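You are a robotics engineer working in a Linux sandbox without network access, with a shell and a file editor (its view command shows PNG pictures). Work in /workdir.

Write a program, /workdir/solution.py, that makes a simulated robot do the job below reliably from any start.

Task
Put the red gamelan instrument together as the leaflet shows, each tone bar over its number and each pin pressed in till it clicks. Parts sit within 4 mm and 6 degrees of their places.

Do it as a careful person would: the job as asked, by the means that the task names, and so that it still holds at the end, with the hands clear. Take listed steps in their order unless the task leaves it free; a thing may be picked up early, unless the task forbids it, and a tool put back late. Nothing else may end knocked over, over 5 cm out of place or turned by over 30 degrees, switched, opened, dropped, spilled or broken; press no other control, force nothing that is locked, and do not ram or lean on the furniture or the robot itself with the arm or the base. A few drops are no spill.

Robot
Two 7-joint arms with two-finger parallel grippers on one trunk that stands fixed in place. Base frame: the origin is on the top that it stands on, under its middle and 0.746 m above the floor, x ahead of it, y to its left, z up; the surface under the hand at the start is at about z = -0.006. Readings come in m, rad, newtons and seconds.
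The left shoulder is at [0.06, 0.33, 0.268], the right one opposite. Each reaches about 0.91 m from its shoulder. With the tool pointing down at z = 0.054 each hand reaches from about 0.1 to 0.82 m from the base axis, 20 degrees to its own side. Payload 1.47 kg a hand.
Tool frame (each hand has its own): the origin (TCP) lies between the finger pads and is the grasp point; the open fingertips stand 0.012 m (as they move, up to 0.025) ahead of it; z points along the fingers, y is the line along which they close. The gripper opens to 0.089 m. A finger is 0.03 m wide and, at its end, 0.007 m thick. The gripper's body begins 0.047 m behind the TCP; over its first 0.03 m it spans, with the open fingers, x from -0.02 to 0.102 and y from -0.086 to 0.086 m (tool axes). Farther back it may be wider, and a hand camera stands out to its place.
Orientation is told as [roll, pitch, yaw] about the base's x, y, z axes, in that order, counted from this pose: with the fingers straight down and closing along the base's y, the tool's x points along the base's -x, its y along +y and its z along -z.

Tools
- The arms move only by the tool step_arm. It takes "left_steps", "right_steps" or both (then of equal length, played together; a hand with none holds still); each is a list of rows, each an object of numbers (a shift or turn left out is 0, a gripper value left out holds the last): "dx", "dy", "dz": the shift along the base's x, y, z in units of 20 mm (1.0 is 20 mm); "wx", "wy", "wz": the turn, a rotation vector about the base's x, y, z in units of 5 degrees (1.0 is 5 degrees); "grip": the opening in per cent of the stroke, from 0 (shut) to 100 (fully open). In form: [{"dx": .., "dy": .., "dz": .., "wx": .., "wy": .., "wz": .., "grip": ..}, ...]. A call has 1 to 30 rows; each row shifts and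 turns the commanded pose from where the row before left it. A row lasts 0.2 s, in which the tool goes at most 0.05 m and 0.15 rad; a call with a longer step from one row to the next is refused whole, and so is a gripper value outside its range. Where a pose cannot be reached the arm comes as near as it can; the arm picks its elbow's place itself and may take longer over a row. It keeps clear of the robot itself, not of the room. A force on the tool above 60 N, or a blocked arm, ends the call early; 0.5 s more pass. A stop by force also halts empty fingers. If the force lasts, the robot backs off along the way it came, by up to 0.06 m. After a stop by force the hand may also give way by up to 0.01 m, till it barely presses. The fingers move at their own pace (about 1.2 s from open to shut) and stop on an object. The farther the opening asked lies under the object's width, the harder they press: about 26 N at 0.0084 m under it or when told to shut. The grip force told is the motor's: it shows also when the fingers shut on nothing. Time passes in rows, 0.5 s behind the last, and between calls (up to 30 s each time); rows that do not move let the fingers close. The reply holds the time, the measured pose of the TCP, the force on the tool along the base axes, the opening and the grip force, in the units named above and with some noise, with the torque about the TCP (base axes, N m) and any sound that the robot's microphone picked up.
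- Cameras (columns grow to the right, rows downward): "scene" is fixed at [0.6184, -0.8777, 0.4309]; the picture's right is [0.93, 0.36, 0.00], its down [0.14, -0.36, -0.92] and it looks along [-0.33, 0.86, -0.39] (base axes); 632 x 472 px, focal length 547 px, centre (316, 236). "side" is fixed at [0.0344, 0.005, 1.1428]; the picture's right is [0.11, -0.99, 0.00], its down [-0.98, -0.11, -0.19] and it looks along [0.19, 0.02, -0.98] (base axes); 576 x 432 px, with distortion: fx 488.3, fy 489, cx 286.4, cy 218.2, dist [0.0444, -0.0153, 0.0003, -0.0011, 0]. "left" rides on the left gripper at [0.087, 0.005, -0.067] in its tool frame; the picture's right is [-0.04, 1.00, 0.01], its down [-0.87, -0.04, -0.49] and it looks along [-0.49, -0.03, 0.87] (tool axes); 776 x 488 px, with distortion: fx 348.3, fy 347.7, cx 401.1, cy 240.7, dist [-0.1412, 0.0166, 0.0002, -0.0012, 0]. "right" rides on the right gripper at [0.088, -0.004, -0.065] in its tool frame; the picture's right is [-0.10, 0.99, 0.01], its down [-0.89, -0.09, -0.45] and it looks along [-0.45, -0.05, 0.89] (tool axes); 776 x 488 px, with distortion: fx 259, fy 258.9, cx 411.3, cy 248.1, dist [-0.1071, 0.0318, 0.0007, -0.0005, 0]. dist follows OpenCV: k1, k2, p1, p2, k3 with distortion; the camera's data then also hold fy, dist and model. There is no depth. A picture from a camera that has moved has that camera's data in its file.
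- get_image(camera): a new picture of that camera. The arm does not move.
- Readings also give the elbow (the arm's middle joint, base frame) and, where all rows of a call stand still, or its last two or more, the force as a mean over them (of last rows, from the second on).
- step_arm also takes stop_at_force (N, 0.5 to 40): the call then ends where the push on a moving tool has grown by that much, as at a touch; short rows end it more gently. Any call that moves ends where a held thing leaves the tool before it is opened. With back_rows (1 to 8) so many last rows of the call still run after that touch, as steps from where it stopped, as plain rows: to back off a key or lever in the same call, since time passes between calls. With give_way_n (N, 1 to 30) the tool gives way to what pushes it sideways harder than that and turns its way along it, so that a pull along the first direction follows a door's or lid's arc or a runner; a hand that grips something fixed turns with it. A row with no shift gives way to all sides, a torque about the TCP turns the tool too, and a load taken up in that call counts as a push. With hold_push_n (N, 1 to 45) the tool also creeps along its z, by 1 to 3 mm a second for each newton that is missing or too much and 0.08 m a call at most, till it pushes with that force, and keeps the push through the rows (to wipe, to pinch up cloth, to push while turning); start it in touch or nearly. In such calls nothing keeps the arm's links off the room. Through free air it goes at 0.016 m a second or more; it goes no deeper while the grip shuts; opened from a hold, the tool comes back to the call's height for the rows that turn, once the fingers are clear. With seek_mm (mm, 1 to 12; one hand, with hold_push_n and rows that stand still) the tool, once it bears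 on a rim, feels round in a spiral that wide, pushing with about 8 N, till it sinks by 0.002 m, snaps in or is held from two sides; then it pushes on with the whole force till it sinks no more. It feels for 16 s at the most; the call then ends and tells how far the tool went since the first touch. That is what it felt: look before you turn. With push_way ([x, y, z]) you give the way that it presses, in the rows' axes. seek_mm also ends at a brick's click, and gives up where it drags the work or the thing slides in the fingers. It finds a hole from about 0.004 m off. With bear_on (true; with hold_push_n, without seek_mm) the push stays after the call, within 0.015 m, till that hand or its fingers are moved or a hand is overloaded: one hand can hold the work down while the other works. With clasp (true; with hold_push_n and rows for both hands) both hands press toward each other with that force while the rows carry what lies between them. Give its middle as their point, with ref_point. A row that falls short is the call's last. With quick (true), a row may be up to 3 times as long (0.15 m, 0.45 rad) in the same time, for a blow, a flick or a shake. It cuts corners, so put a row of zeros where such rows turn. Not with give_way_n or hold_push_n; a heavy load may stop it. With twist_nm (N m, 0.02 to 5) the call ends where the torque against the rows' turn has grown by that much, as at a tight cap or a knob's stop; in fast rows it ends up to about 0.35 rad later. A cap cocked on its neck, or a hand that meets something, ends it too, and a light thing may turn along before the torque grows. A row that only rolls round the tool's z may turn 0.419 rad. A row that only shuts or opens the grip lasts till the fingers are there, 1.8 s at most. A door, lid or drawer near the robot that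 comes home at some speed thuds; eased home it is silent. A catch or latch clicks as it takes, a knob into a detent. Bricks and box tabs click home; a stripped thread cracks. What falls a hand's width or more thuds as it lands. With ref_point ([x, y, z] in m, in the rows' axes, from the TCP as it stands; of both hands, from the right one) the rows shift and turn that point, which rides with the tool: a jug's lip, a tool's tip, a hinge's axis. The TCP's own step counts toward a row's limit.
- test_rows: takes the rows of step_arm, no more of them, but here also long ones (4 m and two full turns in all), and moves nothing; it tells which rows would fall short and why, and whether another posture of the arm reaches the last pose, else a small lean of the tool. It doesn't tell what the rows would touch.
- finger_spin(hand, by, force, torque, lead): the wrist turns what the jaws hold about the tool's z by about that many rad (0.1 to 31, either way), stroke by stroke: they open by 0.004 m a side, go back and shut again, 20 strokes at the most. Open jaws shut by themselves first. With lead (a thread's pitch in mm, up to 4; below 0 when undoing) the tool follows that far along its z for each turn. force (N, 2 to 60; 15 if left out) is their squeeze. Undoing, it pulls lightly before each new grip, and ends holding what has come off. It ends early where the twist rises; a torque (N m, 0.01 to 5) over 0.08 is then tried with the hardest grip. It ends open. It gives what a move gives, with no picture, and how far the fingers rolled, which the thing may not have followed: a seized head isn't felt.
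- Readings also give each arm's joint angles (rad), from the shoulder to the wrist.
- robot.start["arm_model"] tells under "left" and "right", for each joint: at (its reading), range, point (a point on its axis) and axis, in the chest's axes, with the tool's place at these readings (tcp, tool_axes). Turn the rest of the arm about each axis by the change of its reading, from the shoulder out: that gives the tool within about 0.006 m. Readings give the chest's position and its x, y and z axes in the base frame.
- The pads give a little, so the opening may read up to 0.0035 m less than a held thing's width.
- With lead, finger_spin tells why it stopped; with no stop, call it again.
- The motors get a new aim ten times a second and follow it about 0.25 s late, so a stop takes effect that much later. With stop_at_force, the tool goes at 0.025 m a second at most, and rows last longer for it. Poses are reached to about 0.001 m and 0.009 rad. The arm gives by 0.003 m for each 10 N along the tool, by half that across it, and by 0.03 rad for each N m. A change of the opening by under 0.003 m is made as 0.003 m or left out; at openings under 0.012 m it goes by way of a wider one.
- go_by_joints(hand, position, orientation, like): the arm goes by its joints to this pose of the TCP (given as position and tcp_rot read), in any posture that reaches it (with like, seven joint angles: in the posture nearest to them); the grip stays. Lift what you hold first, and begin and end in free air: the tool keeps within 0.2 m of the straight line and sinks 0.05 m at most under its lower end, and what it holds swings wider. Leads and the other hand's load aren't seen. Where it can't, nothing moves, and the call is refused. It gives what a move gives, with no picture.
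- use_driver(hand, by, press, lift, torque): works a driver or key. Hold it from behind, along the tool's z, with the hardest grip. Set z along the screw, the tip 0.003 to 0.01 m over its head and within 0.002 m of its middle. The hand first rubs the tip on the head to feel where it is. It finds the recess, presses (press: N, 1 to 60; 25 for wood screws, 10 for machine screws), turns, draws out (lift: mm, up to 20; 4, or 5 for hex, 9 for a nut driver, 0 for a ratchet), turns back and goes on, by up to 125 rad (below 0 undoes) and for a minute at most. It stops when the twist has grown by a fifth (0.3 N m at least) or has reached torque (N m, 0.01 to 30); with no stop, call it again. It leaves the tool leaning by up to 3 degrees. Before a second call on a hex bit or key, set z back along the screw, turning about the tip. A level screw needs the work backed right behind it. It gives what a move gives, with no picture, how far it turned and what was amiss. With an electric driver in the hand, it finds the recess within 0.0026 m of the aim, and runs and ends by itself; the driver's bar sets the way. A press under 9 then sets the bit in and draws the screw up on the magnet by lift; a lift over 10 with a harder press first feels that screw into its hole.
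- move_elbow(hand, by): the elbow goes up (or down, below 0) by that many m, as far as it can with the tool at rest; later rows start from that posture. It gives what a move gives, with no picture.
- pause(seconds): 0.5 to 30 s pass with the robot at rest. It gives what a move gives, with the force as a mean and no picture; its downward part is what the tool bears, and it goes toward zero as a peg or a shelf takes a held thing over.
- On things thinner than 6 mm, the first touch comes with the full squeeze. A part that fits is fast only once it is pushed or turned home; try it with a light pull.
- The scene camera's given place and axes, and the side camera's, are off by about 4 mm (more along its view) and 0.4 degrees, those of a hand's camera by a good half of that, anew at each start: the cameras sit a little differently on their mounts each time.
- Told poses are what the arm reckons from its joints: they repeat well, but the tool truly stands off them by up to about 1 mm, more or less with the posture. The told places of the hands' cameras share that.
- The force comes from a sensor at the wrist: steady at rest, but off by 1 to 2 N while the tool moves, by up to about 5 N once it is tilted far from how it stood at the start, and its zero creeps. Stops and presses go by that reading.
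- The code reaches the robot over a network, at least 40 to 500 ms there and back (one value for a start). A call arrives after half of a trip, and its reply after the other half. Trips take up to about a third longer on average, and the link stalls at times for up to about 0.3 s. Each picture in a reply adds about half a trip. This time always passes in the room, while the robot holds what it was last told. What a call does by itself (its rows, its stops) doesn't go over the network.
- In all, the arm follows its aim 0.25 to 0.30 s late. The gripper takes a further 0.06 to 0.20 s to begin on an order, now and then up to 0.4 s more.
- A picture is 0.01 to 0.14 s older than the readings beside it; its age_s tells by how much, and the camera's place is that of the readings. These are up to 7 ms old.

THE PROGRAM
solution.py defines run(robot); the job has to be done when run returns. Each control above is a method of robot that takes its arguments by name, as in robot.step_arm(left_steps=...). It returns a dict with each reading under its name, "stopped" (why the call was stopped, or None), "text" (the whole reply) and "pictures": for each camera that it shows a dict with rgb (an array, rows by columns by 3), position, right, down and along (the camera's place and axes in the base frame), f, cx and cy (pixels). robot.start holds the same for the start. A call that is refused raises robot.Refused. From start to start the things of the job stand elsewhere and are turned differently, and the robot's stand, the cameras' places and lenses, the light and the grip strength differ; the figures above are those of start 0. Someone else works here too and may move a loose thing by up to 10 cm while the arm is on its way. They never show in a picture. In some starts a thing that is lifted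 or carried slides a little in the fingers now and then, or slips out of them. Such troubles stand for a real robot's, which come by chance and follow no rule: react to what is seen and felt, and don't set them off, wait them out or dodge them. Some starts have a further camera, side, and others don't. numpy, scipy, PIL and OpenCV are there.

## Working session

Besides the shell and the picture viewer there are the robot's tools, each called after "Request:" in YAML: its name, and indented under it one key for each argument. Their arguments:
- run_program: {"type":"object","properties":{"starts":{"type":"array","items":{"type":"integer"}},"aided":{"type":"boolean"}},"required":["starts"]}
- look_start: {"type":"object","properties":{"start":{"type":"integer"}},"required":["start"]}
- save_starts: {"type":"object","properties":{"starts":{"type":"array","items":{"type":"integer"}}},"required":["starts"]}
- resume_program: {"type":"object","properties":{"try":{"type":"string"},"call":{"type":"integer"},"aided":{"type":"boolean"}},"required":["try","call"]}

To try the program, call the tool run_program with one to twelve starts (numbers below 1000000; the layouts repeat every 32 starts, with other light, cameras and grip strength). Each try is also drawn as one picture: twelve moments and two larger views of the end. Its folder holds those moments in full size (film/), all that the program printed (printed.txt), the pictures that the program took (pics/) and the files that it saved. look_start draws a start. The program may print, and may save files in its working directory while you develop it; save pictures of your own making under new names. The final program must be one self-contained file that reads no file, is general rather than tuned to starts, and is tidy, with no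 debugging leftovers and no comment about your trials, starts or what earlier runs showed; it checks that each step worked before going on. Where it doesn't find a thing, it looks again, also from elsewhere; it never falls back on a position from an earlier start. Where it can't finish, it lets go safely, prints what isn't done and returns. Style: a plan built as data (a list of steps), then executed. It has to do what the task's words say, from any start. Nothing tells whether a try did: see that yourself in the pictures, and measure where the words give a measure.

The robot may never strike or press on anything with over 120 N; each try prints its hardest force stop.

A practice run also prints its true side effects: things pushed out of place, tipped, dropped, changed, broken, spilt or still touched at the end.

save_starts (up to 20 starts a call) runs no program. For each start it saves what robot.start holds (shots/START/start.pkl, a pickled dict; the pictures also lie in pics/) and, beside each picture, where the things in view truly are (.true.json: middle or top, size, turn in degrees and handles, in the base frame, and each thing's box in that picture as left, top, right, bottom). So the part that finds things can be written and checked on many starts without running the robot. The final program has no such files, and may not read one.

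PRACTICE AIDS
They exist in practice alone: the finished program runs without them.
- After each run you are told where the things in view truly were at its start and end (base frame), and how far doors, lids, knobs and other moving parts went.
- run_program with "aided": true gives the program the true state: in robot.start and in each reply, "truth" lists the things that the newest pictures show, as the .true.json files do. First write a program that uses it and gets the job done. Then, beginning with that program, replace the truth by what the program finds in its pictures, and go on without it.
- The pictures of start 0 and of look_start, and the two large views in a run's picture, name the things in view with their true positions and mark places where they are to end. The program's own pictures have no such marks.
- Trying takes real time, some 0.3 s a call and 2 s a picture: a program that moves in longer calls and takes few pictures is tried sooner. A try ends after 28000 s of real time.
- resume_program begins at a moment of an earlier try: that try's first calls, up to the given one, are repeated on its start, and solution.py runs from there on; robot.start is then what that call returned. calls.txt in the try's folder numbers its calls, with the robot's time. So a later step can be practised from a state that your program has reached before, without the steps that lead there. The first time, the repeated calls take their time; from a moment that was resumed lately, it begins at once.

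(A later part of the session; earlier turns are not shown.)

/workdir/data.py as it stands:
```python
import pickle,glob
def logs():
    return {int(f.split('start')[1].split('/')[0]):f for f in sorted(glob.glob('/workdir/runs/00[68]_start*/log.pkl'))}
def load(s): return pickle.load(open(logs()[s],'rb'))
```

```bash
cd /workdir && ./lg 025_start53 655 720 170
```

```text
[656 1287s] l st [-126.9 11. -34. ] p [278.2 199. 226.9] F [-0.5 0.5 -0.3] w 49.1
[658 1290s] l st [-96.5 -0.1 0.6] p [182. 199.7 227.9] F [-0.9 -0.3 0.5] w 49.1
[659 1290s] trough_drift 0 -> [0.4 0.1 0. 0. 0. -0. ] (0.0s)
[659 1290s] follow_trough -> [0. 0. 0. 0. 0. -0.] (0.0s)
[659 1290s] trough_drift -> [0.4 0.1 0. 0. 0. -0. ] (0.0s)
[659 1290s] seen_near -> [-1.3 -0. -0.4 -0. -0.5 0. ] (0.2s)
[659 1290s] sits e115 fit the left scroll -> True (0.2s)
[659 1290s] >> carry_out e116 fit the right scroll
[660 1293s] l go p [373.4 173.4 164.8] F [-0.5 -0.1 -0.1] w 49.1
[662 1295s] l st [79.7 85.8 18.6] p [453.4 258.7 183.3] F [-0.7 0.5 -0.3] w 49.1
[664 1297s] l st [51.8 86.2 35.8] p [504.5 344.6 219.3] F [-0.3 0.3 0.1] w 49.1
[665 1297s] take_stock e117 scroll 0.07 -> <scroll [464.8 295.2 12.6] 0.59> (5.7s)
[665 1297s] choose e118 <scroll [464.8 295.2 12.6] 0.59> -> Way(3.3 left use 1 c 0.1 w 17 o 23) (0.7s)
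[665 1297s] >> pick_up e119 <scroll [464.8 295.2 12.6] 0.59> Way(3.3 left use 1 c 0.1 w 17 o 23)
[666 1307s] l go p [509. 276.3 173.6] F [-0.7 0.5 0.2] w 49.1
[667 1308s] l st [0 0 0] p [509. 276.4 173.6] F [-0.7 0.5 0.2] w 23.2
[668 1313s] l st [0.9 0.1 -97.7] sf=6.0 p [509.8 276.2 75.3] F [-0.7 0.5 0.1] w 23.2
[670 1315s] l st [0.1 0.3 -49.4] sf=4.0 p [510.3 276.1 73.1] F [-0.6 0.5 0.9] w 23.2 TOUCH
[671 1318s] l st [0.2 0.1 50. ] sf=20 p [509.5 276.7 123. ] F [-0.4 0.3 0.3] w 23.2
[671 1318s] !! pick_up e119 the fingers did not get hold of the scroll
[671 1318s] !! carry_out e116 the fingers did not get hold of the scroll
[672 1319s] l st [0. 0. 50.9] p [509.8 276.5 174.3] F [0.1 0.2 0. ] w 23.2
[672 1319s] >> carry_out e120 fit the right scroll
[673 1321s] l go p [520. 234.3 270.2] F [-0.4 0.2 0. ] w 23.2
[674 1322s] l go p [399.9 166.7 166.6] F [-0.5 0.1 -0.6] w 23.2
[676 1325s] l st [81.1 71.2 11.6] p [480.5 237.6 178. ] F [-0.3 0.6 -0.6] w 23.2
[678 1327s] l st [37.5 98. 38. ] p [518.1 335.6 216.2] F [0. 0.1 0.2] w 23.2
[679 1327s] take_stock e121 scroll 0.07 -> <scroll [464.8 295.3 12.6] 0.59> (7.0s)
[679 1327s] choose e122 <scroll [464.8 295.3 12.6] 0.59> -> Way(5.3 left use 1 c 0.0 w 17 o 23) (0.7s)
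[679 1327s] >> pick_up e123 <scroll [464.8 295.3 12.6] 0.59> Way(5.3 left use 1 c 0.0 w 17 o 23)
[680 1338s] l go p [506.4 278.3 173. ] F [-0.3 0.2 0.4] w 23.2
[681 1343s] l st [0.4 0.7 -97.1] sf=6.0 p [506.3 279.1 75.6] F [-0.6 0.2 0.4] w 23.2
[683 1345s] l st [0.5 -0.1 -49.7] sf=4.0 p [507. 279.1 72.9] F [-0.2 1. 1.7] w 22.7 TOUCH
[684 1348s] l st [-0.1 0.2 50. ] sf=20 p [506.6 278.6 122.9] F [-0.4 0.4 0.3] w 23.2
[684 1348s] !! pick_up e123 the fingers did not get hold of the scroll
[684 1348s] !! carry_out e120 the fingers did not get hold of the scroll
[685 1349s] l st [0. 0. 51.] p [506.8 278.9 174.4] F [-0.5 0.3 0.3] w 23.2
[685 1349s] >> carry_out e124 fit the right scroll
[686 1352s] l go p [407.8 258.1 214.9] F [-0.6 0.3 0.5] w 23.2
[688 1355s] l st [82.9 88. -36.6] p [490.1 346.9 179. ] F [-0.5 0.2 0.7] w 23.2
[690 1358s] l st [51.6 77.3 -10.4] p [542. 424.8 168.3] F [-0.2 -0.5 1. ] w 23.2
[691 1358s] take_stock e125 scroll 0.07 -> <scroll [465. 295.6 12.6] 0.58> (6.5s)
[691 1358s] choose e126 <scroll [465. 295.6 12.6] 0.58> -> Way(7.1 left use 1 c 2.5 w 17 o 29) (0.6s)
[691 1358s] >> pick_up e127 <scroll [465. 295.6 12.6] 0.58> Way(7.1 left use 1 c 2.5 w 17 o 29)
[692 1368s] l go p [500.1 410.3 265.6] F [-0.4 0. 0.6] w 23.2
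[693 1370s] l go p [507.3 279.4 174. ] F [-0.5 0.3 0.3] w 23.2
[694 1371s] l st [0 0 0] p [507.1 279.4 173.7] F [-0.5 0.4 0.2] w 29.2
[695 1376s] l st [-0.1 -0. -88. ] sf=6.0 p [507.3 279.6 85.1] F [-0.6 0.4 0.4] w 29.2
[697 1378s] l st [-0.3 -0.2 -49.4] sf=4.0 p [507.5 279.9 73. ] F [-0.3 0.4 0.8] w 29.2 TOUCH
[698 1381s] l st [-0.2 0. 50. ] sf=20 p [507.2 279.8 123.5] F [-0.6 0.2 0.1] w 29.2
[698 1381s] !! pick_up e127 the fingers did not get hold of the scroll
[698 1381s] !! carry_out e124 the fingers did not get hold of the scroll
[699 1382s] l st [0. 0. 50.4] p [507. 279.9 173.3] F [-0.4 0.4 0.2] w 29.2
[699 1382s] >> carry_out e128 fit the right scroll
[700 1384s] l go p [408.7 250.1 217.9] F [-0.8 0.3 0.4] w 29.2
[702 1387s] l st [83.1 95.7 -39.4] p [493.3 345.7 178.4] F [-0.2 0.6 1. ] w 29.2
[704 1390s] l st [35. 80. -11.2] p [528.1 424.7 167.2] F [-0.1 -0.3 1.5] w 29.2
[705 1390s] take_stock e129 scroll 0.07 -> <scroll [464.8 295.6 12.6] 0.57> (7.1s)
[705 1390s] choose e130 <scroll [464.8 295.6 12.6] 0.57> -> Way(8.1 left use 1 c 0.2 w 17 o 23) (1.0s)
[705 1390s] >> pick_up e131 <scroll [464.8 295.6 12.6] 0.57> Way(8.1 left use 1 c 0.2 w 17 o 23)
[706 1402s] l go p [466. 417.8 249.8] F [-0.3 0.3 0.6] w 29.2
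[707 1406s] l go p [523.2 267. 174.1] F [-0.3 0.4 -0.3] w 29.2
[708 1407s] l st [0 0 0] p [523.1 267.3 174. ] F [-0.2 0.4 -0.3] w 23.2
[709 1412s] l st [0.1 -0.1 -100.2] sf=6.0 p [522.8 267. 72.6] F [-0.3 0.4 -0.1] w 23.2
[711 1415s] l st [-10.1 7.9 -47.1] sf=4.0 p [513.1 274.8 26.2] F [0. 0.1 -0.2] w 23.2
[712 1417s] l st [0 0 0] p [513. 274.9 26.1] F [-0.4 0.1 -0.2] w 17.5
[713 1419s] l st [0. 0. 30.] sf=40 p [513.1 274.7 55.7] F [-0.4 0.2 -0.9] w 17.5
[714 1420s] l st [0. 0. 118.3] p [513. 275. 175.1] F [-0.1 0.1 -0.9] w 17.5
[714 1420s] >> hand_over e132 left
[715 1425s] l go p [470.1 15.2 340.5] F [-0.6 -0.1 0.9] w 17.5
[716 1428s] l go p [379.1 -70. 177.5] F [-0.6 -0.3 0.8] w 17.5
[717 1429s] r st [0 0 0] p [215.3 -485.3 559.7] F [-0.1 -0.5 -0.3] w 50.8
[718 1432s] r go p [401.8 -201.8 230. ] F [0.1 -0.2 -0.4] w 50.8
[719 1433s] r st [-1.7 16.9 -9.8] p [400.1 -185.3 219.9] F [-0.2 -0.1 -0.1] w 50.8
[720 1435s] r st [-2.6 26.9 -13.4] sf=4.0 p [396.7 -159. 206.2] F [0.2 -0.2 0. ] w 50.8
```

```bash
cd /workdir && cat dev.py && cat exp/pk.py && cat exp/why.py
```

```text
import glob,pickle,sys,time
from data import *
from mont import mont
_src=''.join(open(f).read() for f in sorted(glob.glob('/workdir/src/*.py')))+'\nOPT = {}\n'+open('/workdir/tap.py').read()
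open('/tmp/all.py','w').write(_src); exec(compile(_src,'/tmp/all.py','exec'))
def ev(run,n): return undump(glob.glob(f'/workdir/runs/{run}/d/e{n}_*')[0])
def evs(run,name): return sorted(glob.glob(f'/workdir/runs/{run}/d/e*_{name}.gz'),key=lambda f:(f.split('/')[3],int(f.split('/e')[-1].split('_')[0])))
np.set_printoptions(precision=3,suppress=True,linewidth=170)
def tool_of(st,h): return pose(Rotation.from_euler('xyz',st[h+'_tcp_rot']).as_matrix()@TOOL_DOWN,st[h+'_position'])
def views_of(s):
    L=load(s); st0=pickle.load(open(f'/workdir/shots/{s}/start.pkl','rb')); arms={h:Arm(h,st0) for h in HANDS}; out=[]
    for p in L:
        st=p['state']; h=p['cam']; o=OTHER[h]
        balls=np.concatenate([MAST]+[a.column for a in arms.values()]+[arms[k].link_balls(np.array([st[k+'_joint angles']]))[0] for k in HANDS]+[place_balls(tool_of(st,o),hand_balls(0.089))])
        v=View(h,p,[Solid(carry(tool_of(st,h),b)) for b in hand_boxes(st[h+'_gripper_width'],0.003)],balls); v.tag=p['tag']; v.raw=p['rgb']; v.state=st; out.append(v)
    import tru
    return out,tru.truth(s)
def draw(v,segs,scale=2,col=(255,255,255),im=None):
    if im is None: im=cv2.resize(np.ascontiguousarray(v.rgb[...,::-1].astype(np.uint8)),None,fx=scale,fy=scale,interpolation=cv2.INTER_CUBIC)
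    P=((v.project(segs)+0.5)*scale-0.5)*16
    for (a,b),ok in zip(P.astype(int),v.sees(segs.mean(1))):
        if ok and a.min()>0 and b.min()>0: cv2.line(im,tuple(a),tuple(((a+b)//2)),col,1,cv2.LINE_AA,4)
    return im
def crop(v,im,p,r,scale=2,out=None):
    c=v.project(np.asarray(p))*scale; r=int(r/norm(p-v.eye)*v.focal[0]*scale)
    c=cv2.getRectSubPix(im,(2*r,2*r),tuple(np.clip(c,0,np.array(im.shape[1::-1])-1).astype(float)))
    return c if out is None else cv2.resize(c,(out,out),interpolation=cv2.INTER_CUBIC if out>2*r else cv2.INTER_AREA)
def quick_cal(V,t):
    sc=t['size'][0]/0.49; yaw=np.radians(t['yaw'])
    F=pose(turn(EZ,yaw),[*t['centre'][:2],t['foot_top_z'][0]+0.0555*sc])@pose(at=[0,0.025*sc,0])
    def model(p,v):
        k=5+6*HANDS.index(v.camera)
        return carry(v.frame@inv(nudge(p[k:k+6]))@inv(v.frame)@F@pose(turn(EZ,p[3])*(sc+p[4]),p[:3]),TROUGH.segments)
    m=[2*MM,2*MM,3*MM,.005,.005,.005]
    p,q=fit_edges(V,model,TROUGH.paint.tint,[.01,.01,.01,.03,.002]+m+m,[8,6,4,3,2,2])
    for v in V: k=5+6*HANDS.index(v.camera); v.frame=v.frame@nudge(p[k:k+6])
    return F@pose(turn(EZ,p[3]),p[:3]),sc+p[4]
def plane(v,F,sc,xr,yr,res,step=None):
    xs=np.arange(xr[0],xr[1],res); ys=np.arange(yr[1],yr[0],-res)
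    X=carry(F,np.stack([*np.meshgrid(xs,ys),np.zeros((len(ys),len(xs)))],-1)*MM*sc); uv=v.project(X).astype(np.float32)
    im=cv2.remap(np.ascontiguousarray(v.raw[...,::-1]),uv[...,0],uv[...,1],cv2.INTER_CUBIC)
    if step:
        for x in np.arange(np.ceil(xr[0]/step)*step,xr[1],step):
            c=int(round((x-xr[0])/res)); im[::5,min(c,im.shape[1]-1)]=255; cv2.putText(im,f'{x:.0f}',(c,10),0,0.35,(0,255,255),1)
        for y in np.arange(np.ceil(yr[0]/step)*step,yr[1],step):
            r=int(round((yr[1]-y)/res)); im[min(r,im.shape[0]-1),::5]=255; cv2.putText(im,f'{y:.0f}',(0,r),0,0.35,(0,255,255),1)
    return im
import os
def prepared(s):
    f=f'/tmp/prep{s}.pkl'
    if os.path.exists(f):
        D,tr,F,sc=pickle.load(open(f,'rb')); V=[]
        for d in D:
            v=View.__new__(View); v.__dict__.update(d); v.rgb=cv2.GaussianBlur(v.raw.astype(np.float32),(0,0),0.6); v.log=np.log(v.rgb+12); V.append(v)
        return V,tr,F,sc
    import tru
    V,tr=views_of(s); room=Room(); O=[v for v in V if v.tag=='over']; room.find_trough(O); room.find_furniture(O,[Arm(h,tru.start(s)) for h in HANDS])
    for v in V: v.block(room.screens)
    room.calibrate(V); F,sc=room.trough,room.scale
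    pickle.dump(([{k:x for k,x in v.__dict__.items() if k not in('rgb','log')} for v in V],tr,F,sc),open(f,'wb')); return V,tr,F,sc
def pic(run,n):
    return cv2.imdecode(pickle.load(open(f'/workdir/runs/{run}/d/v{n}.pkl','rb'))[1]['rgb'],1)[...,::-1].copy()
def over(v,parts,scale=1,im=None,col=(255,0,255)):
    for p in parts: im=draw(v,p.kind.shape.edges(p.frame,v.eye),scale,col,im)
    return im
def raw_view(run,n,job):
    cam,p=pickle.load(open(f'/workdir/runs/{run}/d/v{n}.pkl','rb')); p['rgb']=cv2.imdecode(p['rgb'],1); v=View(cam,p,[],MAST[:1]); v.raw=p['rgb']
    if cam in job.room.camera_fixes: v.correct(*job.room.camera_fixes[cam])
    return v
# pk.py run:e ... : pick_up events: close view with planned fingers, pre-grasp picture, next picture
from dev import *
ims=[]
for a in sys.argv[1:]:
    r,e=a.split(':') if ':' in a else (r,a); c=ev(r,e); job=c['job']; part,way,cl=c['args'][:3]; T=part.frame@way.grasp['tool']
    tr=[(np.array(t['centre'])*1e3,t['yaw']) for t in (c['truth'] or []) if norm(np.array(t['centre'])-part.centre)<0.02]
    print(a,show(part),'true',tr,'table',round(job.room.table_z*1e3,1),'sc',round(job.room.scale,3),'axis',part.frame[:3,1],'lean',np.degrees(lean(T)).round(),'tcp',T[:3,3]*1e3)
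    P=carry(T,hand_points(np.array([way.opening]))[0]); P=P[P[:,2]<P[:,2].min()+0.008]
    for v in part.views[:3]:
        im=over(v,[part],4)
        for p in (v.project(P)+.5)*4: cv2.circle(im,tuple(p.astype(int)),1,(0,255,255),-1)
        im=crop(v,im,part.centre,max(0.05,1.3*part.kind.shape.radius),4,300); cv2.putText(im,a,(4,14),0,0.5,(0,255,255)); ims.append(im)
    while len(ims)%4!=3: ims.append(im*0)
    n=c['n']+1
    while not os.path.exists(f'/workdir/runs/{r}/d/v{n}.pkl'): n+=1
    v=raw_view(r,n,job); ims.append(crop(v,over(v,[part],4),part.centre,max(0.05,1.3*part.kind.shape.radius),4,300))
mont(ims,'v/a.png',4)
# why.py run:e(choose) ... : re-plan with current code; map of clutter with planned fingers
from dev import *
ims=[]
def breakdown(job,part,way,cl):
    T=(part.frame@way.grasp['tool'])[None]; P=carry(T,hand_points(np.array([way.opening])))[0]; room=job.room
    d=lambda parts:min([min(KDTree(o.points).query(P)[0].min()-MM,np.subtract(*finger_clearance(carry(inv(T),o.points),np.array([way.opening])))[0]) for o in parts if o is not part]+[1])
    return f"seated {d(room.seated)*1e3:.1f} fix {min(s.distance(P).min() for s in room.fixtures)*1e3:.1f} foot {min(s.distance(P).min() for a in job.body.arms.values() for s in a.foot)*1e3:.1f} loose {d(job.stock.believed)*1e3:.1f} clut {cl.distance(P).min()*1e3:.1f} floor {(P[:,2].min()-room.table_z)*1e3:.1f} lean {np.degrees(lean(T))[0]:.0f} y {way.grasp['tool'][:3,1].round(2)} x {carry(inv(T[0]),part.frame[:3,3])[0]*1e3:.0f}"
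for a in sys.argv[1:]:
    r,e=a.split(':') if ':' in a else (r,a); c=ev(r,e); job=c['job']; part,seat,cl=c['args'][:3]; room=job.room
    job.stock.loose=[o for o in job.stock.loose if o is part or not o.views or o.overlap([q for q in job.stock.loose if q.score>o.score])<0.42]
    if not os.environ.get('MISS'): job.planner.misses=[]; job.planner.rests=[]
    cl=Clutter(room,part,part.views); t=time.time(); way=job.planner.choose(part,seat,cl); print(a,show(part),'->',show(way),f'{time.time()-t:.1f}s')
    for use in (FIT,PASS,SHIFT):
        for w in job.planner.pickups(part,use,cl)[:1]: print('    ',show(w),breakdown(job,part,w,cl))
    H=(cl.field<0).sum(2)*2.5; im=cv2.applyColorMap(np.clip(H*4,0,255).astype(np.uint8),cv2.COLORMAP_VIRIDIS); im=cv2.resize(im,None,fx=8,fy=8,interpolation=0)
    px=lambda P:(((P-cl.origin)[:,1::-1]/cl.CELL+.5)*8).astype(int)
    for p in px(part.points): cv2.circle(im,tuple(p),1,(255,0,255),-1)
    for o in job.stock.loose:
        if o is not part:
            for p in px(o.points): cv2.circle(im,tuple(p),1,(255,255,255) if o.score>o.kind.sure else (120,120,120),-1)
    for s in room.fixtures[1:5]+sum((x.foot for x in job.body.arms.values()),[]): cv2.polylines(im,[cv2.convexHull(px(s.corners))],True,(0,0,255),2)
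    if way.hand:
        P=carry(part.frame@way.grasp['tool'],hand_points(np.array([way.opening]))[0]); P=P[P[:,2]<P[:,2].min()+0.015]
        for p in px(P): cv2.circle(im,tuple(p),2,(0,160,255),-1)
    for v in part.views[:2]:
        x=over(v,[part],4)
        if way.hand:
            for p in (v.project(P)+.5)*4: cv2.circle(x,tuple(p.astype(int)),1,(0,255,255),-1)
        x=crop(v,x,part.centre,0.075,4,330); cv2.putText(x,a,(4,14),0,0.5,(0,255,255)); ims.append(x)
    ims.append(cv2.resize(im[::-1,::-1][144:-144,144:-144],(330,330),interpolation=cv2.INTER_AREA))
mont(ims,'v/a.png',3)
```

```bash
cd /workdir && cat src/50_room.py src/80_planner.py
```

```text
# --------------------------------------------------------------------------
# The room
# --------------------------------------------------------------------------

WIDE = (30, 20, 14, 10, 6, 3)


def level_poses(xs, ys, z, degrees):
    x, y, yaw = combos(xs, ys, degrees)
    return pose(turn(EZ, yaw * DEGREE), np.c_[x, y, np.full_like(x, z)])


def locate(shape, views, frames, width):
    """The best of these poses of a large thing, slid on the level to where it matches."""
    frames = top_few(frames, shape.match(views[:3], frames, width), 5)
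    frames, scores = shape.climb(views, frames, np.geomspace(width, 0.006, 12), LEVEL)
    if scores.max() < 0.25:
        raise Setback("the table, the trough or the leaflet is not in sight")
    return frames[scores.argmax()]


def trace(shape, views, frame, spread, reaches):
    """The frame, shifted, turned on the level and scaled to fit the edges; and their share."""
    def moved(params):
        return pose(turn(EZ, params[3]) @ frame[:3, :3] * (1 + params[4]), frame[:3, 3] + params[:3])

    params, share = fit_edges(views, lambda params, _: carry(moved(params), shape.segments), shape.paint.tint, spread, reaches)
    return moved(params), share


class Room:
    """The furniture, and the trough with what is fitted to it. Till they are measured, narrow bounds hold."""

    def __init__(self):
        self.trough, self.table, self.page, self.scale, self.table_z = None, None, None, 1.0, 0.0
        self.space = Solid(box((-0.7, 0.64), (-0.8, 0.52), (-1, 2)))
        self.leaflet = Solid(np.concatenate([box((0.46, 1), (-1, 1), [0]), box((0.62, 1), (-1, 1), [0.29])]))
        self.camera_fixes, self.fitted = {}, {}

    @property
    def ceiling(self):
        """Nothing on the table but the leaflet reaches this high."""
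        return self.table_z + 0.135 * self.scale

    @property
    def seated(self):
        return [Part(step.kind, self.place(step.seat)) for step in self.fitted.values()]

    @property
    def fixtures(self):
        return [self.leaflet] + [Solid(carry(self.trough, self.scale * corners)) for corners in trough_boxes()]

    @property
    def screens(self):
        """The solids that hide things from the cameras, once these are calibrated."""
        tops = [Solid(np.concatenate([part.corners, part.corners + 0.003 * EZ])) for part in self.seated]
        return self.fixtures[:2] + tops if self.camera_fixes else []

    def gap(self, balls):
        return (np.minimum(-self.space.distance(balls[..., :3]), self.leaflet.distance(balls[..., :3])) - balls[..., 3]).min(-1)

    def on_table(self, points, margin=0.0):
        return (np.abs(carry(inv(self.table), points)[..., :2]) < np.array(TABLE_HALF) - margin).all(-1)

    def find_trough(self, views):
        frames = level_poses(np.arange(0.2, 0.46, 0.025), np.arange(-0.33, 0.34, 0.03), 0.05, np.arange(-122, -57, 8))
        rough = locate(TROUGH_TOP, views, frames, 0.025)
        scales, x, z = combos(np.arange(0.88, 1.13, 0.02), np.arange(-0.028, 0.029, 0.004), (-0.007, 0, 0.007))
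        frames = rough @ pose(at=np.c_[x, 0 * x, z])
        best = TROUGH.match(views, frames @ pose(scales[:, None, None] * np.eye(3)), 0.005).argmax()
        self.trough, self.scale = frames[best], scales[best]
        self.fit_trough(views)

    def fit_trough(self, views):
        """Fits the trough's place and size together with how each hand camera truly sits."""
        def model(params, view):
            fix = nudge(params[5:].reshape(2, 6)[HANDS.index(view.camera)])
            trough = self.trough @ pose(turn(EZ, params[3]) * (self.scale + params[4]), params[:3])
            return carry(view.frame @ inv(view.frame @ fix) @ trough, TROUGH.segments)

        spread = np.r_[0.01, 0.01, 0.01, 0.03, 0.03, np.tile([0.002, 0.002, 0.003, 0.005, 0.005, 0.005], 2)]
        params, share = fit_edges([v for v in views if v.camera in HANDS], model, TROUGH.paint.tint, spread, (8, 6, 4, 3, 2, 2))
        if share < 0.6:
            raise Setback("the trough does not show clearly")
        self.trough, self.scale = self.trough @ pose(turn(EZ, params[3]), params[:3]), self.scale + params[4]
        self.table_z = self.trough[2, 3] - TROUGH_HEIGHT * self.scale
        return nudge(params[5:].reshape(2, 6))

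    def calibrate(self, views):
        """Finds each hand camera's true seat and, from the leaflet's white, its colour cast."""
        paper = carry(self.page, box(np.linspace(-0.19, 0.19, 20), np.linspace(0.01, 0.21, 10), [0.003]))
        for hand, fix in zip(HANDS, self.fit_trough(views)):
            own = [view for view in views if view.camera == hand]
            whites = np.concatenate([view.colour(paper[view.sees(paper)]) for view in own] + [np.ones((1, 3))])
            self.camera_fixes[hand] = fix, np.exp(PAPER - np.median(whites - whites.mean(1, keepdims=True), 0))
            for view in own:
                view.correct(*self.camera_fixes[hand])

    def find_furniture(self, views):
        """The table, whose far edge and left end have walls near them, and the leaflet on its easel."""
        near = np.arange(-0.09, 0.1, 0.03)
        frames = level_poses(self.trough[0, 3] + near, self.trough[1, 3] + near, self.table_z, np.arange(-12, 13, 3))
        self.table, _ = trace(TABLE, views, locate(TABLE, views, frames, 0.04), (0.03, 0.03, 1e-5, 0.02, 1e-5), WIDE)
        self.space = Solid(carry(self.table, box((-1.1, TABLE_HALF[0] - 0.005), (-0.95, TABLE_HALF[1] + 0.08), (-1, 2))))
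        feet = level_poses(np.arange(-0.2, 0.21, 0.02), np.arange(0.15, 0.36, 0.012), -0.05 * self.scale, np.arange(-16, 17, 4))
        frames = np.concatenate([self.trough @ feet @ pose(size * turn(EX, LEAFLET_SLOPE)) for size in (0.98, 1.06)])
        self.page, _ = trace(LEAFLET, views, locate(LEAFLET, views, frames, 0.025), (0.01, 0.01, 0.002, 0.02, 0.05), WIDE)
        face = carry(self.page, LEAFLET.segments[:, 0])
        back = face - 0.02 * unit(self.page[:3, 2] * [1, 1, 0])
        self.leaflet = Solid(np.concatenate([face, back, face - 0.02 * self.page[:3, 1], back * [1, 1, 0] - 0.02 * EZ]))

    def place(self, frame):
        """A pose that is told in the trough's frame at scale 1, in the room."""
        return self.trough @ pose(frame[:3, :3], self.scale * frame[:3, 3])

    def trough_drift(self, views, reach=0.0):
        """The move that takes the trough to where these views show it: about where it was, or within reach of that."""
        frame = known = self.trough @ pose(self.scale * np.eye(3))
        if reach:
            near = np.arange(-reach, reach, 0.02)
            frame = locate(TROUGH_TOP, views, frame @ level_poses(near, near, 0, range(-30, 31, 6)), 0.02)
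            frame, _ = trace(TROUGH, views, frame, (0.01, 0.01, 1e-5, 0.03, 1e-5), WIDE[2:])
        seen, share = trace(TROUGH, views, frame, (0.002, 0.002, 1e-5, 0.005, 1e-5), (8, 5, 3, 2))
        if share < 0.32:
            raise Setback("the trough is not where it was")
        return seen @ inv(known)

    def follow_trough(self, views, reach=0.0):
        """Takes over the trough's place from several views, if it has moved by more than they may err."""
        moved = self.trough_drift(views, reach) @ self.trough
        if norm(carry(moved - self.trough, TROUGH.middles)).max() > 0.0015:
            self.trough = moved


def clutter_heights(views, cells, table_z, levels, part):
    """How high wood or brass may stand on each cell: up to where some view looks past both it and the part."""
    points = cells[..., None, :] + (table_z + levels)[:, None] * EZ
    blocked = np.ones(points.shape[:-1], bool)
    for view in views:
        unsure, cover = points[blocked], np.zeros(view.size[::-1], np.float32)
        cover[tuple(np.clip(view.project(part.points).round().astype(int), 0, view.size - 1).T[::-1])] = 1
        cover = ndimage.grey_closing(cover, int(0.014 * view.focal[0] / norm(part.centre - view.eye)) + 1)
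        warmth = cover + view.log @ np.float32(RED - (GREEN + BLUE) / 2)
        blocked[blocked] = ~view.sees(unsure) | (pick(warmth, view.project(unsure)) > 0.12)
        blocked = np.logical_and.accumulate(blocked, -1)
    return np.append(-FAR, levels + 0.003)[blocked.sum(-1)]


class Clutter:
    """The wooden stands and blocks round a part, as a field of distances. A bar lies above its rack."""
    CELL, HALF, TOP = 0.0025, 0.12, 0.06

    def __init__(self, room, part, views):
        self.origin = np.append(part.centre[:2] - self.HALF, room.table_z)
        steps, levels = np.arange(0, 2 * self.HALF, self.CELL), np.linspace(0.006, 0.025 * room.scale, 6)
        cells = box(steps + self.origin[0], steps + self.origin[1], [0]).reshape(len(steps), len(steps), 3)
        heights = clutter_heights(views, cells, room.table_z, levels, part)
        own = ndimage.binary_fill_holes(KDTree(part.points[:, :2]).query(cells[..., :2])[0] < 0.004)
        trough = np.any([solid.distance(cells) < 0.003 for solid in room.fixtures[:2]], 0)
        heights[own | trough | isinstance(part.kind, Bar)] = -FAR
        full = heights[..., None] > np.arange(0, self.TOP, self.CELL)
        full[0, 0, 0] = True
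        outside, inside = ndimage.distance_transform_edt(~full), ndimage.distance_transform_edt(full)
        self.field = self.CELL * np.where(full, 0.5 - inside, outside - 0.5)

    def distance(self, points):
        return ndimage.map_coordinates(self.field, np.moveaxis((points - self.origin) / self.CELL, -1, 0), order=1, cval=FAR)


# --------------------------------------------------------------------------
# Choosing grasps and postures. Costs of NEVER or more rule an option out.
# --------------------------------------------------------------------------

NEVER, STANDOFF, LEAST_OPENING, COLUMN_BERTH, LANE = 1000.0, 0.05, 0.0125, 0.115, 0.047
Way = namedtuple("Way", "cost hand grasp opening postures")
Goal = namedtuple("Goal", "cost tool postures")
Meeting = namedtuple("Meeting", "cost grasp postures")


def backed(tools, by):
    return tools @ pose(at=-by * EZ)


def lean(tools):
    return np.arccos(np.clip(-tools[..., 2, 2], -1, 1))


def eased(width, margin=0.004):
    """The opening that leaves a margin on each side of this width."""
    return np.clip(width + 2 * margin, LEAST_OPENING, STROKE)


def cheapest(options, default=None):
    return min(options, key=lambda option: option[0], default=default)


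def hands_gap(*grasps):
    """The gap between two hands, each given by its pose and by the width that it grips."""
    hands = [(tool, eased(width, 0.006)) for tool, width in grasps]
    gap = ball_gap(*(place_balls(tool, hand_balls(opening)[6:]) for tool, opening in hands))
    for (tool, opening), (other, other_opening) in itertools.permutations(hands):
        points = carry(inv(other) @ tool, hand_points(np.array([opening]))[0])
        gap = min(gap, *(Solid(corners).distance(points).min() for corners in hand_boxes(other_opening, 0)))
    return gap


class Planner:
    def __init__(self, body, room, stock):
        self.body, self.room, self.stock = body, room, stock
        self.misses, self.rests = [], []

    def missed(self, part):
        """How many tries at this part have failed."""
        return sum(norm(miss[:3, 3] - part.centre) < 0.05 for miss in self.misses)

    def crowding(self, tools, openings, part=None, clutter=None):
        """The cost of how near the hand comes to the table and to all things but the part."""
        points, middle = carry(tools, hand_points(openings)), tools[:, :3, 3].mean(0)

        def clearance(parts):
            others = cloud(other for other in parts if other is not part)
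            gap, short = finger_clearance(carry(inv(tools), others[norm(others - middle) < 0.09]), openings)
            return np.minimum(gap, KDTree(others).query(points, distance_upper_bound=0.02)[0].min(1) - MM), short

        arms = self.body.arms.values()
        solids = [solid for solid in self.room.fixtures + sum((arm.foot for arm in arms), []) if solid.distance(middle) < 0.14]
        balls = [ball for ball in np.concatenate([MAST] + [arm.column for arm in arms]) if norm(ball[:3] - middle) < 0.16]
        (seated, loose), shorts = zip(clearance(self.room.seated), clearance(self.stock.believed))
        fixed = np.min([seated] + [solid.distance(points).min(1) for solid in solids]
                       + [norm(points - ball[:3]).min(1) - ball[3] for ball in balls], 0)
        wood = clutter.distance(points).min(1) if clutter else FAR
        floor = points[..., 2].min(1) - self.room.table_z
        return (NEVER * ((fixed < -MM) | (floor < 0.3 * MM)) + 4 * np.exp(-np.maximum(fixed, -MM) / 0.002)
                + 5 * np.exp(-np.maximum(loose, 0) / 0.0015) + (np.maximum(*shorts) / 0.003) ** 2
                + np.interp(wood / MM, (-12, -6, -3, 0, 3, 10), (26, 16, 7, 2, 0.6, 0)))

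    def descents(self, hand, tools, standoffs, load=None):
        """Postures for coming down by way of the standoffs to the tool poses, and their costs."""
        postures, good = self.body.reach(hand, [self.body.hover(standoffs, load), standoffs, tools], low=True)
        span = np.min([norm(tools[:, :2, 3] - arm.shoulder[:2]) for arm in self.body.arms.values()], 0)
        strain = 500 * np.maximum(COLUMN_BERTH - span, 0) + 4 * np.maximum(np.abs(postures[:, -1, 6]) - 2.4, 0)
        return postures, NEVER * ~good + 0.1 * self.body.effort(hand, postures) + 1.5 * lean(tools) + strain

    def landing(self, hand, kind, tool_in_part, width, seat):
        """The best way for a hand that holds a part like this to bring it down on the seat."""
        tools = seat @ kind.spins @ tool_in_part
        tools = tools[lean(tools) <= max(lean(tools).min(), 0.6)]
        postures, costs = self.descents(hand, tools, shifted(tools, STANDOFF * EZ), Part(kind, inv(tool_in_part)))
        costs = costs + self.crowding(tools, np.full(len(tools), eased(width)))
        costs = costs + isinstance(kind, Pin) * np.abs(tools[:, :3, 0] @ self.room.trough[:3, 0])
        return Goal(costs.min(), tools[costs.argmin()], postures[costs.argmin()])

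    def fittings(self, hand, kind, seat, square_to=EX):
        """The grasps, closing square to that line, with which the hand gets a part to the seat; each with its landing."""
        grasps = kind.grasps[kind.grasps["use"] == FIT]
        askew = np.abs(grasps["tool"][:, :3, 1] @ square_to)
        for grasp in sorted(grasps[askew < askew.min() + 0.01], key=lambda grasp: grasp["cost"]):
            goal = self.landing(hand, kind, grasp["tool"], grasp["width"], seat)
            if goal.cost < NEVER:
                yield grasp, goal

    def meeting(self, giver, kind, tool_in_part, width, seat):
        """The grasp with which the other hand takes the part over, and both hands' postures for that."""
        body, taker = self.body, OTHER[giver]
        fittings = ((grasp, goal) for grasp, goal in self.fittings(taker, kind, seat, tool_in_part[:3, 1])
                    if hands_gap((tool_in_part, width), (grasp["tool"], grasp["width"])) > MM)
        places = box((0.3, 0.38), (-0.1, 0, 0.1), self.room.table_z + np.array([0.185, 0.22, 0.28]))
        turns, options = pose(Rotation.random(4000, body.random).as_matrix()), [(NEVER, Meeting(NEVER, None, None))]
        for grasp, goal in itertools.islice(fittings, 2):
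            holds = {giver: tool_in_part, taker: grasp["tool"]}
            ease = sum((turns @ hold)[:, :3, 2] @ ((0.15, -0.6, -0.8) * SIDE[hand]) for hand, hold in holds.items())
            frames = shifted(top_few(turns, ease, 30)[:, None], places).reshape(-1, 4, 4)
            costs, postures = np.linspace(0, 0.5, len(frames)) + 10 * frames[:, 2, 3] + goal.cost, {}
            for hand, hold in holds.items():
                postures[hand], good = body.reach(hand, [backed(frames @ hold, STANDOFF), frames @ hold])
                costs += NEVER * ~good + 0.3 * body.effort(hand, postures[hand]) + 3 * (postures[hand][..., 5].min(1) < -0.2)
            for hand in holds:
                links, other = body.bulk(hand, postures[hand][:, 1])[:, :13], body.bulk(OTHER[hand], postures[OTHER[hand]][:, 1])
                costs += NEVER * (ball_gap(links, other) < 0.02)
            postures = {hand: q[costs.argmin()] for hand, q in postures.items()}
            options.append((costs.min(), Meeting(grasp["cost"] + goal.cost, grasp, postures)))
        return cheapest(options)[1]

    def pickups(self, part, use, clutter):
        """The ways to pick the part up for that use, the best first."""
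        grasps = part.kind.grasps[part.kind.grasps["use"] == use]
        grasps = np.repeat(grasps[lean(part.frame @ grasps["tool"]) < 0.8], 2)
        tools, snug = part.frame @ grasps["tool"], np.arange(len(grasps)) % 2
        openings = eased(grasps["width"], np.where(snug, 0.003, 0.006))
        costs, ways = grasps["cost"] + 0.4 * snug, []
        for miss in self.misses:
            turned = np.minimum(angle_between(tools, miss), angle_between(tools, miss @ HALF_TURN))
            costs += 2.5 * np.exp(-(norm(tools[:, :3, 3] - miss[:3, 3]) / 0.015) ** 2 - (turned / 0.4) ** 2)
        for batch in np.array_split(np.argsort(costs + 1.5 * lean(tools)), len(costs) // 400 + 1):
            bound = min([way.cost + 5 * (use == FIT) + 0.5 for way in ways], default=NEVER)
            if len(batch) and costs[batch].min() < bound:
                costs[batch] += self.crowding(tools[batch], openings[batch], part, clutter)
            batch = batch[costs[batch] < bound]
            for hand in HANDS if len(batch) else []:
                postures, extra = self.descents(hand, tools[batch], backed(tools[batch], STANDOFF))
                ways += [Way(costs[k] + more, hand, grasps[k], openings[k], q) for k, more, q in zip(batch, extra, postures) if more < NEVER]
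        return sorted(ways, key=lambda way: way.cost)

    def choose(self, part, seat, clutter):
        """The best way to pick the part up so that it gets to the seat, or at least to a better place."""
        best, uses = Way(NEVER, *[None] * 4), [(FIT, 0, 120), (PASS, 0.5, 6)] * (seat is not None)
        shifts = len(self.rests) * any(norm(rest - part.centre) < 0.09 for rest in self.rests)
        for use, trouble, tries in [*uses, (SHIFT, part.kind.shift_cost + 3 * shifts, 1)]:
            patience = dict.fromkeys(HANDS, tries)
            for way in self.pickups(part, use, clutter) if trouble < best.cost else []:
                cost, hold = way.cost + trouble, (way.hand, part.kind, way.grasp["tool"], way.grasp["width"], seat)
                if cost < best.cost and patience[way.hand] > 0:
                    onward = 0 if use == SHIFT else (self.landing if use == FIT else self.meeting)(*hold).cost
                    patience[way.hand] -= 1 if onward >= NEVER else 6
                    if onward < NEVER:
                        best = cheapest([best, way._replace(cost=cost + min(onward, 4))])
        return best

    def wedging(self, part, clutter):
        """The hand, and its goal, for getting shut fingers between the trough and a long block that hems the part in."""
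        trough, side = self.room.trough, TROUGH_HALF[1] * self.room.scale
        x, y, _ = carry(inv(trough), part.centre)
        feet = trough @ pose(at=box(x + np.linspace(-0.06, 0.06, 7), [side], [self.room.table_z - trough[2, 3]]))
        feet = feet[(clutter.distance(carry(feet, box((-0.045, 0, 0.045), [LANE], [0.012]))) < 0).all(1)]
        if not (0 < y - side < LANE and len(feet)):
            return None, Goal(NEVER, None, None)
        out, up, yaw, slant = combos(np.arange(9, 26, 1.5) * MM, (0.004, 0.017), around(4), (0.04, -0.13, -0.26))
        tips = feet[:, None] @ pose(turn(EX, slant) @ turn(EZ, yaw) @ TOOL_DOWN, np.c_[0 * out, out, up])
        tools = backed(tips.reshape(-1, 4, 4), tip_reach(0))
        toppling = np.tile(100 * up - 25 * slant, len(feet))
        costs, options = self.crowding(tools, np.zeros(len(tools)), None, clutter) + toppling, []
        for hand in HANDS:
            postures, extra = self.descents(hand, tools, backed(tools, STANDOFF))
            best = np.argmin(costs + extra)
            options.append((hand, Goal((costs + extra)[best], tools[best], postures[best])))
        return min(options, key=lambda option: option[1].cost)

    def resting_place(self, hand, load, attitude):
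        """Where to set a load down, with the tool in that attitude: on the bare table, in reach of both hands."""
        tips = hand_points(np.array([self.body.opening(hand)]))[0]
        lowest = carry(pose(attitude), np.concatenate([load.points, tips]))[:, 2].min()
        tools = level_poses(np.arange(0.1, 0.7, 0.02), np.arange(-0.7, 0.7, 0.025), self.room.table_z - lowest, range(0, 360, 20))
        tools = tools @ pose(attitude)
        footprint = np.concatenate([load.points[::len(load.points) // 30], box((-0.02, 0.02), (-0.035, 0, 0.035), [0.02])])
        room = self.stock.elbow_room(carry(tools, footprint)).min(1)
        spans = np.array([norm(tools[:, :2, 3] - arm.shoulder[:2]) for arm in self.body.arms.values()])
        costs = 0.08 / (room + MM) + 2 * spans.max(0) + np.minimum(60 * np.maximum(np.abs(spans - 0.46) - 0.21, 0), 4).sum(0)
        costs += 2 * norm(tools[:, :2, 3] - self.body.tool(hand)[:2, 3])
        costs += NEVER * ((room < 0.004) | (np.abs(spans[HANDS.index(hand)] - 0.46) > 0.26))
        for shunned in [MAST[5], *self.rests]:
            costs += 3 * np.exp(-(norm(tools[:, :2, 3] - shunned[:2]) / 0.1) ** 2)
        best = np.argsort(costs)[np.unique(np.geomspace(200, 8000, 1500).astype(int)) - 200]
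        postures, extra = self.descents(hand, tools[best], shifted(tools[best], STANDOFF * EZ), load)
        costs = costs[best] + extra
        return Goal(costs.min(), tools[best][costs.argmin()], postures[costs.argmin()])
```

```bash
cd /workdir && ./py exp/pk.py 025_start55:122 126 025_start53:119 127 025_start52:112 2>&1 | cut -c1-260; ./lg 025_start52 612 640 170
```

```text
025_start55:122 <scroll [549.315 355.983  12.689] 0.62> true [] table -6.0 sc 0.933 axis [0.439 0.899 0.   ] lean 0.0 tcp [541.155 313.786  26.593]
126 <scroll [549.048 355.416  12.689] 0.62> true [] table -6.0 sc 0.933 axis [0.428 0.904 0.   ] lean 30.0 tcp [536.827 303.469  24.73 ]
025_start53:119 <scroll [464.816 295.241  12.573] 0.59> true [] table -7.0 sc 0.977 axis [-0.804  0.594 -0.   ] lean 0.0 tcp [509.892 276.509  25.948]
127 <scroll [464.959 295.621  12.573] 0.58> true [] table -7.0 sc 0.977 axis [-0.807  0.591 -0.   ] lean 0.0 tcp [506.961 279.388  35.718]
025_start52:112 <scroll [539.768 243.58   16.277] 0.50> true [] table -0.8 sc 0.993 axis [-0.251 -0.843  0.476] lean 44.0 tcp [530.059 209.972  39.438]
[613 1377s] l st [-133.5 27.6 -8.3] p [392.2 223. 187.5] F [-0.2 -0.3 -0.1] w 48.8
[614 1377s] take_stock e110 scroll 0.07 -> <scroll [539.8 243.6 16.3] 0.50> (6.4s)
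[614 1377s] choose e111 <scroll [539.8 243.6 16.3] 0.50> -> Way(2.1 right use 0 c 0.1 w 40 o 52) (0.3s)
[614 1377s] >> pick_up e112 <scroll [539.8 243.6 16.3] 0.50> Way(2.1 right use 0 c 0.1 w 40 o 52)
[615 1388s] l go p [215.9 486.3 559.8] F [-0.4 -0.5 -0.2] w 48.8
[616 1390s] r go p [507.7 -297.7 400.8] F [-0.4 0.3 0.5] w 14.7
[617 1394s] r go p [521.8 175.1 182.1] F [-0.3 0.4 0.4] w 14.7
[618 1396s] r st [0 0 0] p [521.8 176.5 182. ] F [-0.2 0.1 0.7] w 52.0
[619 1402s] r st [-0.5 0.1 -106.4] sf=6.0 p [521.6 176. 76.4] F [-0.5 -0.1 0.5] w 52.0
[621 1406s] r st [8.5 34. -37. ] sf=4.0 p [529. 206.4 43.4] F [-0.4 0.3 0.8] w 52.0 TOUCH
[622 1410s] r st [-8.7 -33.2 36.4] sf=20 p [520.3 173.1 80.3] F [-0.3 0.1 0.7] w 52.0
[622 1410s] !! pick_up e112 the fingers did not get hold of the scroll
[622 1410s] !! carry_out e109 the fingers did not get hold of the scroll
[623 1411s] r st [0. 0. 101.9] p [520.6 173.3 182.3] F [-0.4 0.3 0.5] w 52.0
[623 1411s] >> carry_out e113 fit the right scroll
[624 1414s] r go p [621. -212.9 427.9] F [-0.6 0.4 0.5] w 52.0
[625 1416s] r go p [215.2 -485.4 560.1] F [-0.1 0.3 0.2] w 52.0
[626 1420s] l go p [594.8 154.9 228.4] F [0.3 0. -0.1] w 48.8
[628 1423s] l st [-92.6 36. -35.6] p [502.6 190.6 192.1] F [0.4 -0.3 -0.2] w 48.8
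[630 1426s] l st [-116.8 30.5 -21.3] p [385.2 220.7 170.4] F [-0.2 -0.7 0. ] w 48.8
[631 1426s] take_stock e114 scroll 0.07 -> <scroll [539.1 243.5 17.7] 0.47> (4.7s)
[631 1426s] choose e115 <scroll [539.1 243.5 17.7] 0.47> -> Way(3.7 right use 0 c 0.2 w 40 o 52) (0.2s)
[631 1426s] >> pick_up e116 <scroll [539.1 243.5 17.7] 0.47> Way(3.7 right use 0 c 0.2 w 40 o 52)
[632 1434s] l st [0. 0. 11.8] p [385.8 221.2 182. ] F [-0.3 -0.4 -0.3] w 48.8
[633 1436s] l go p [348.4 491.4 451.5] F [-0.2 -0.2 -0.1] w 48.8
[634 1438s] l go p [216.1 485.3 559.9] F [-0.2 -0.7 -0.2] w 48.8
[635 1440s] r go p [538.7 -348.7 523.6] F [-0.3 0.2 0.4] w 52.0
[636 1444s] r go p [525.1 190.4 181.9] F [-0.1 0.2 0.6] w 52.0
[637 1448s] r st [0.9 -0.2 -94.7] sf=6.0 p [526. 190.1 87.9] F [-0.4 0.2 0.6] w 52.0
[639 1453s] r st [4.4 22.4 -45.2] sf=4.0 p [530. 212.1 41.9] F [-0.2 0.4 0.5] w 52.0
[640 1455s] r st [0 0 0] p [530.7 212.1 42.8] F [-1. 0. 2.9] w 39.5
```

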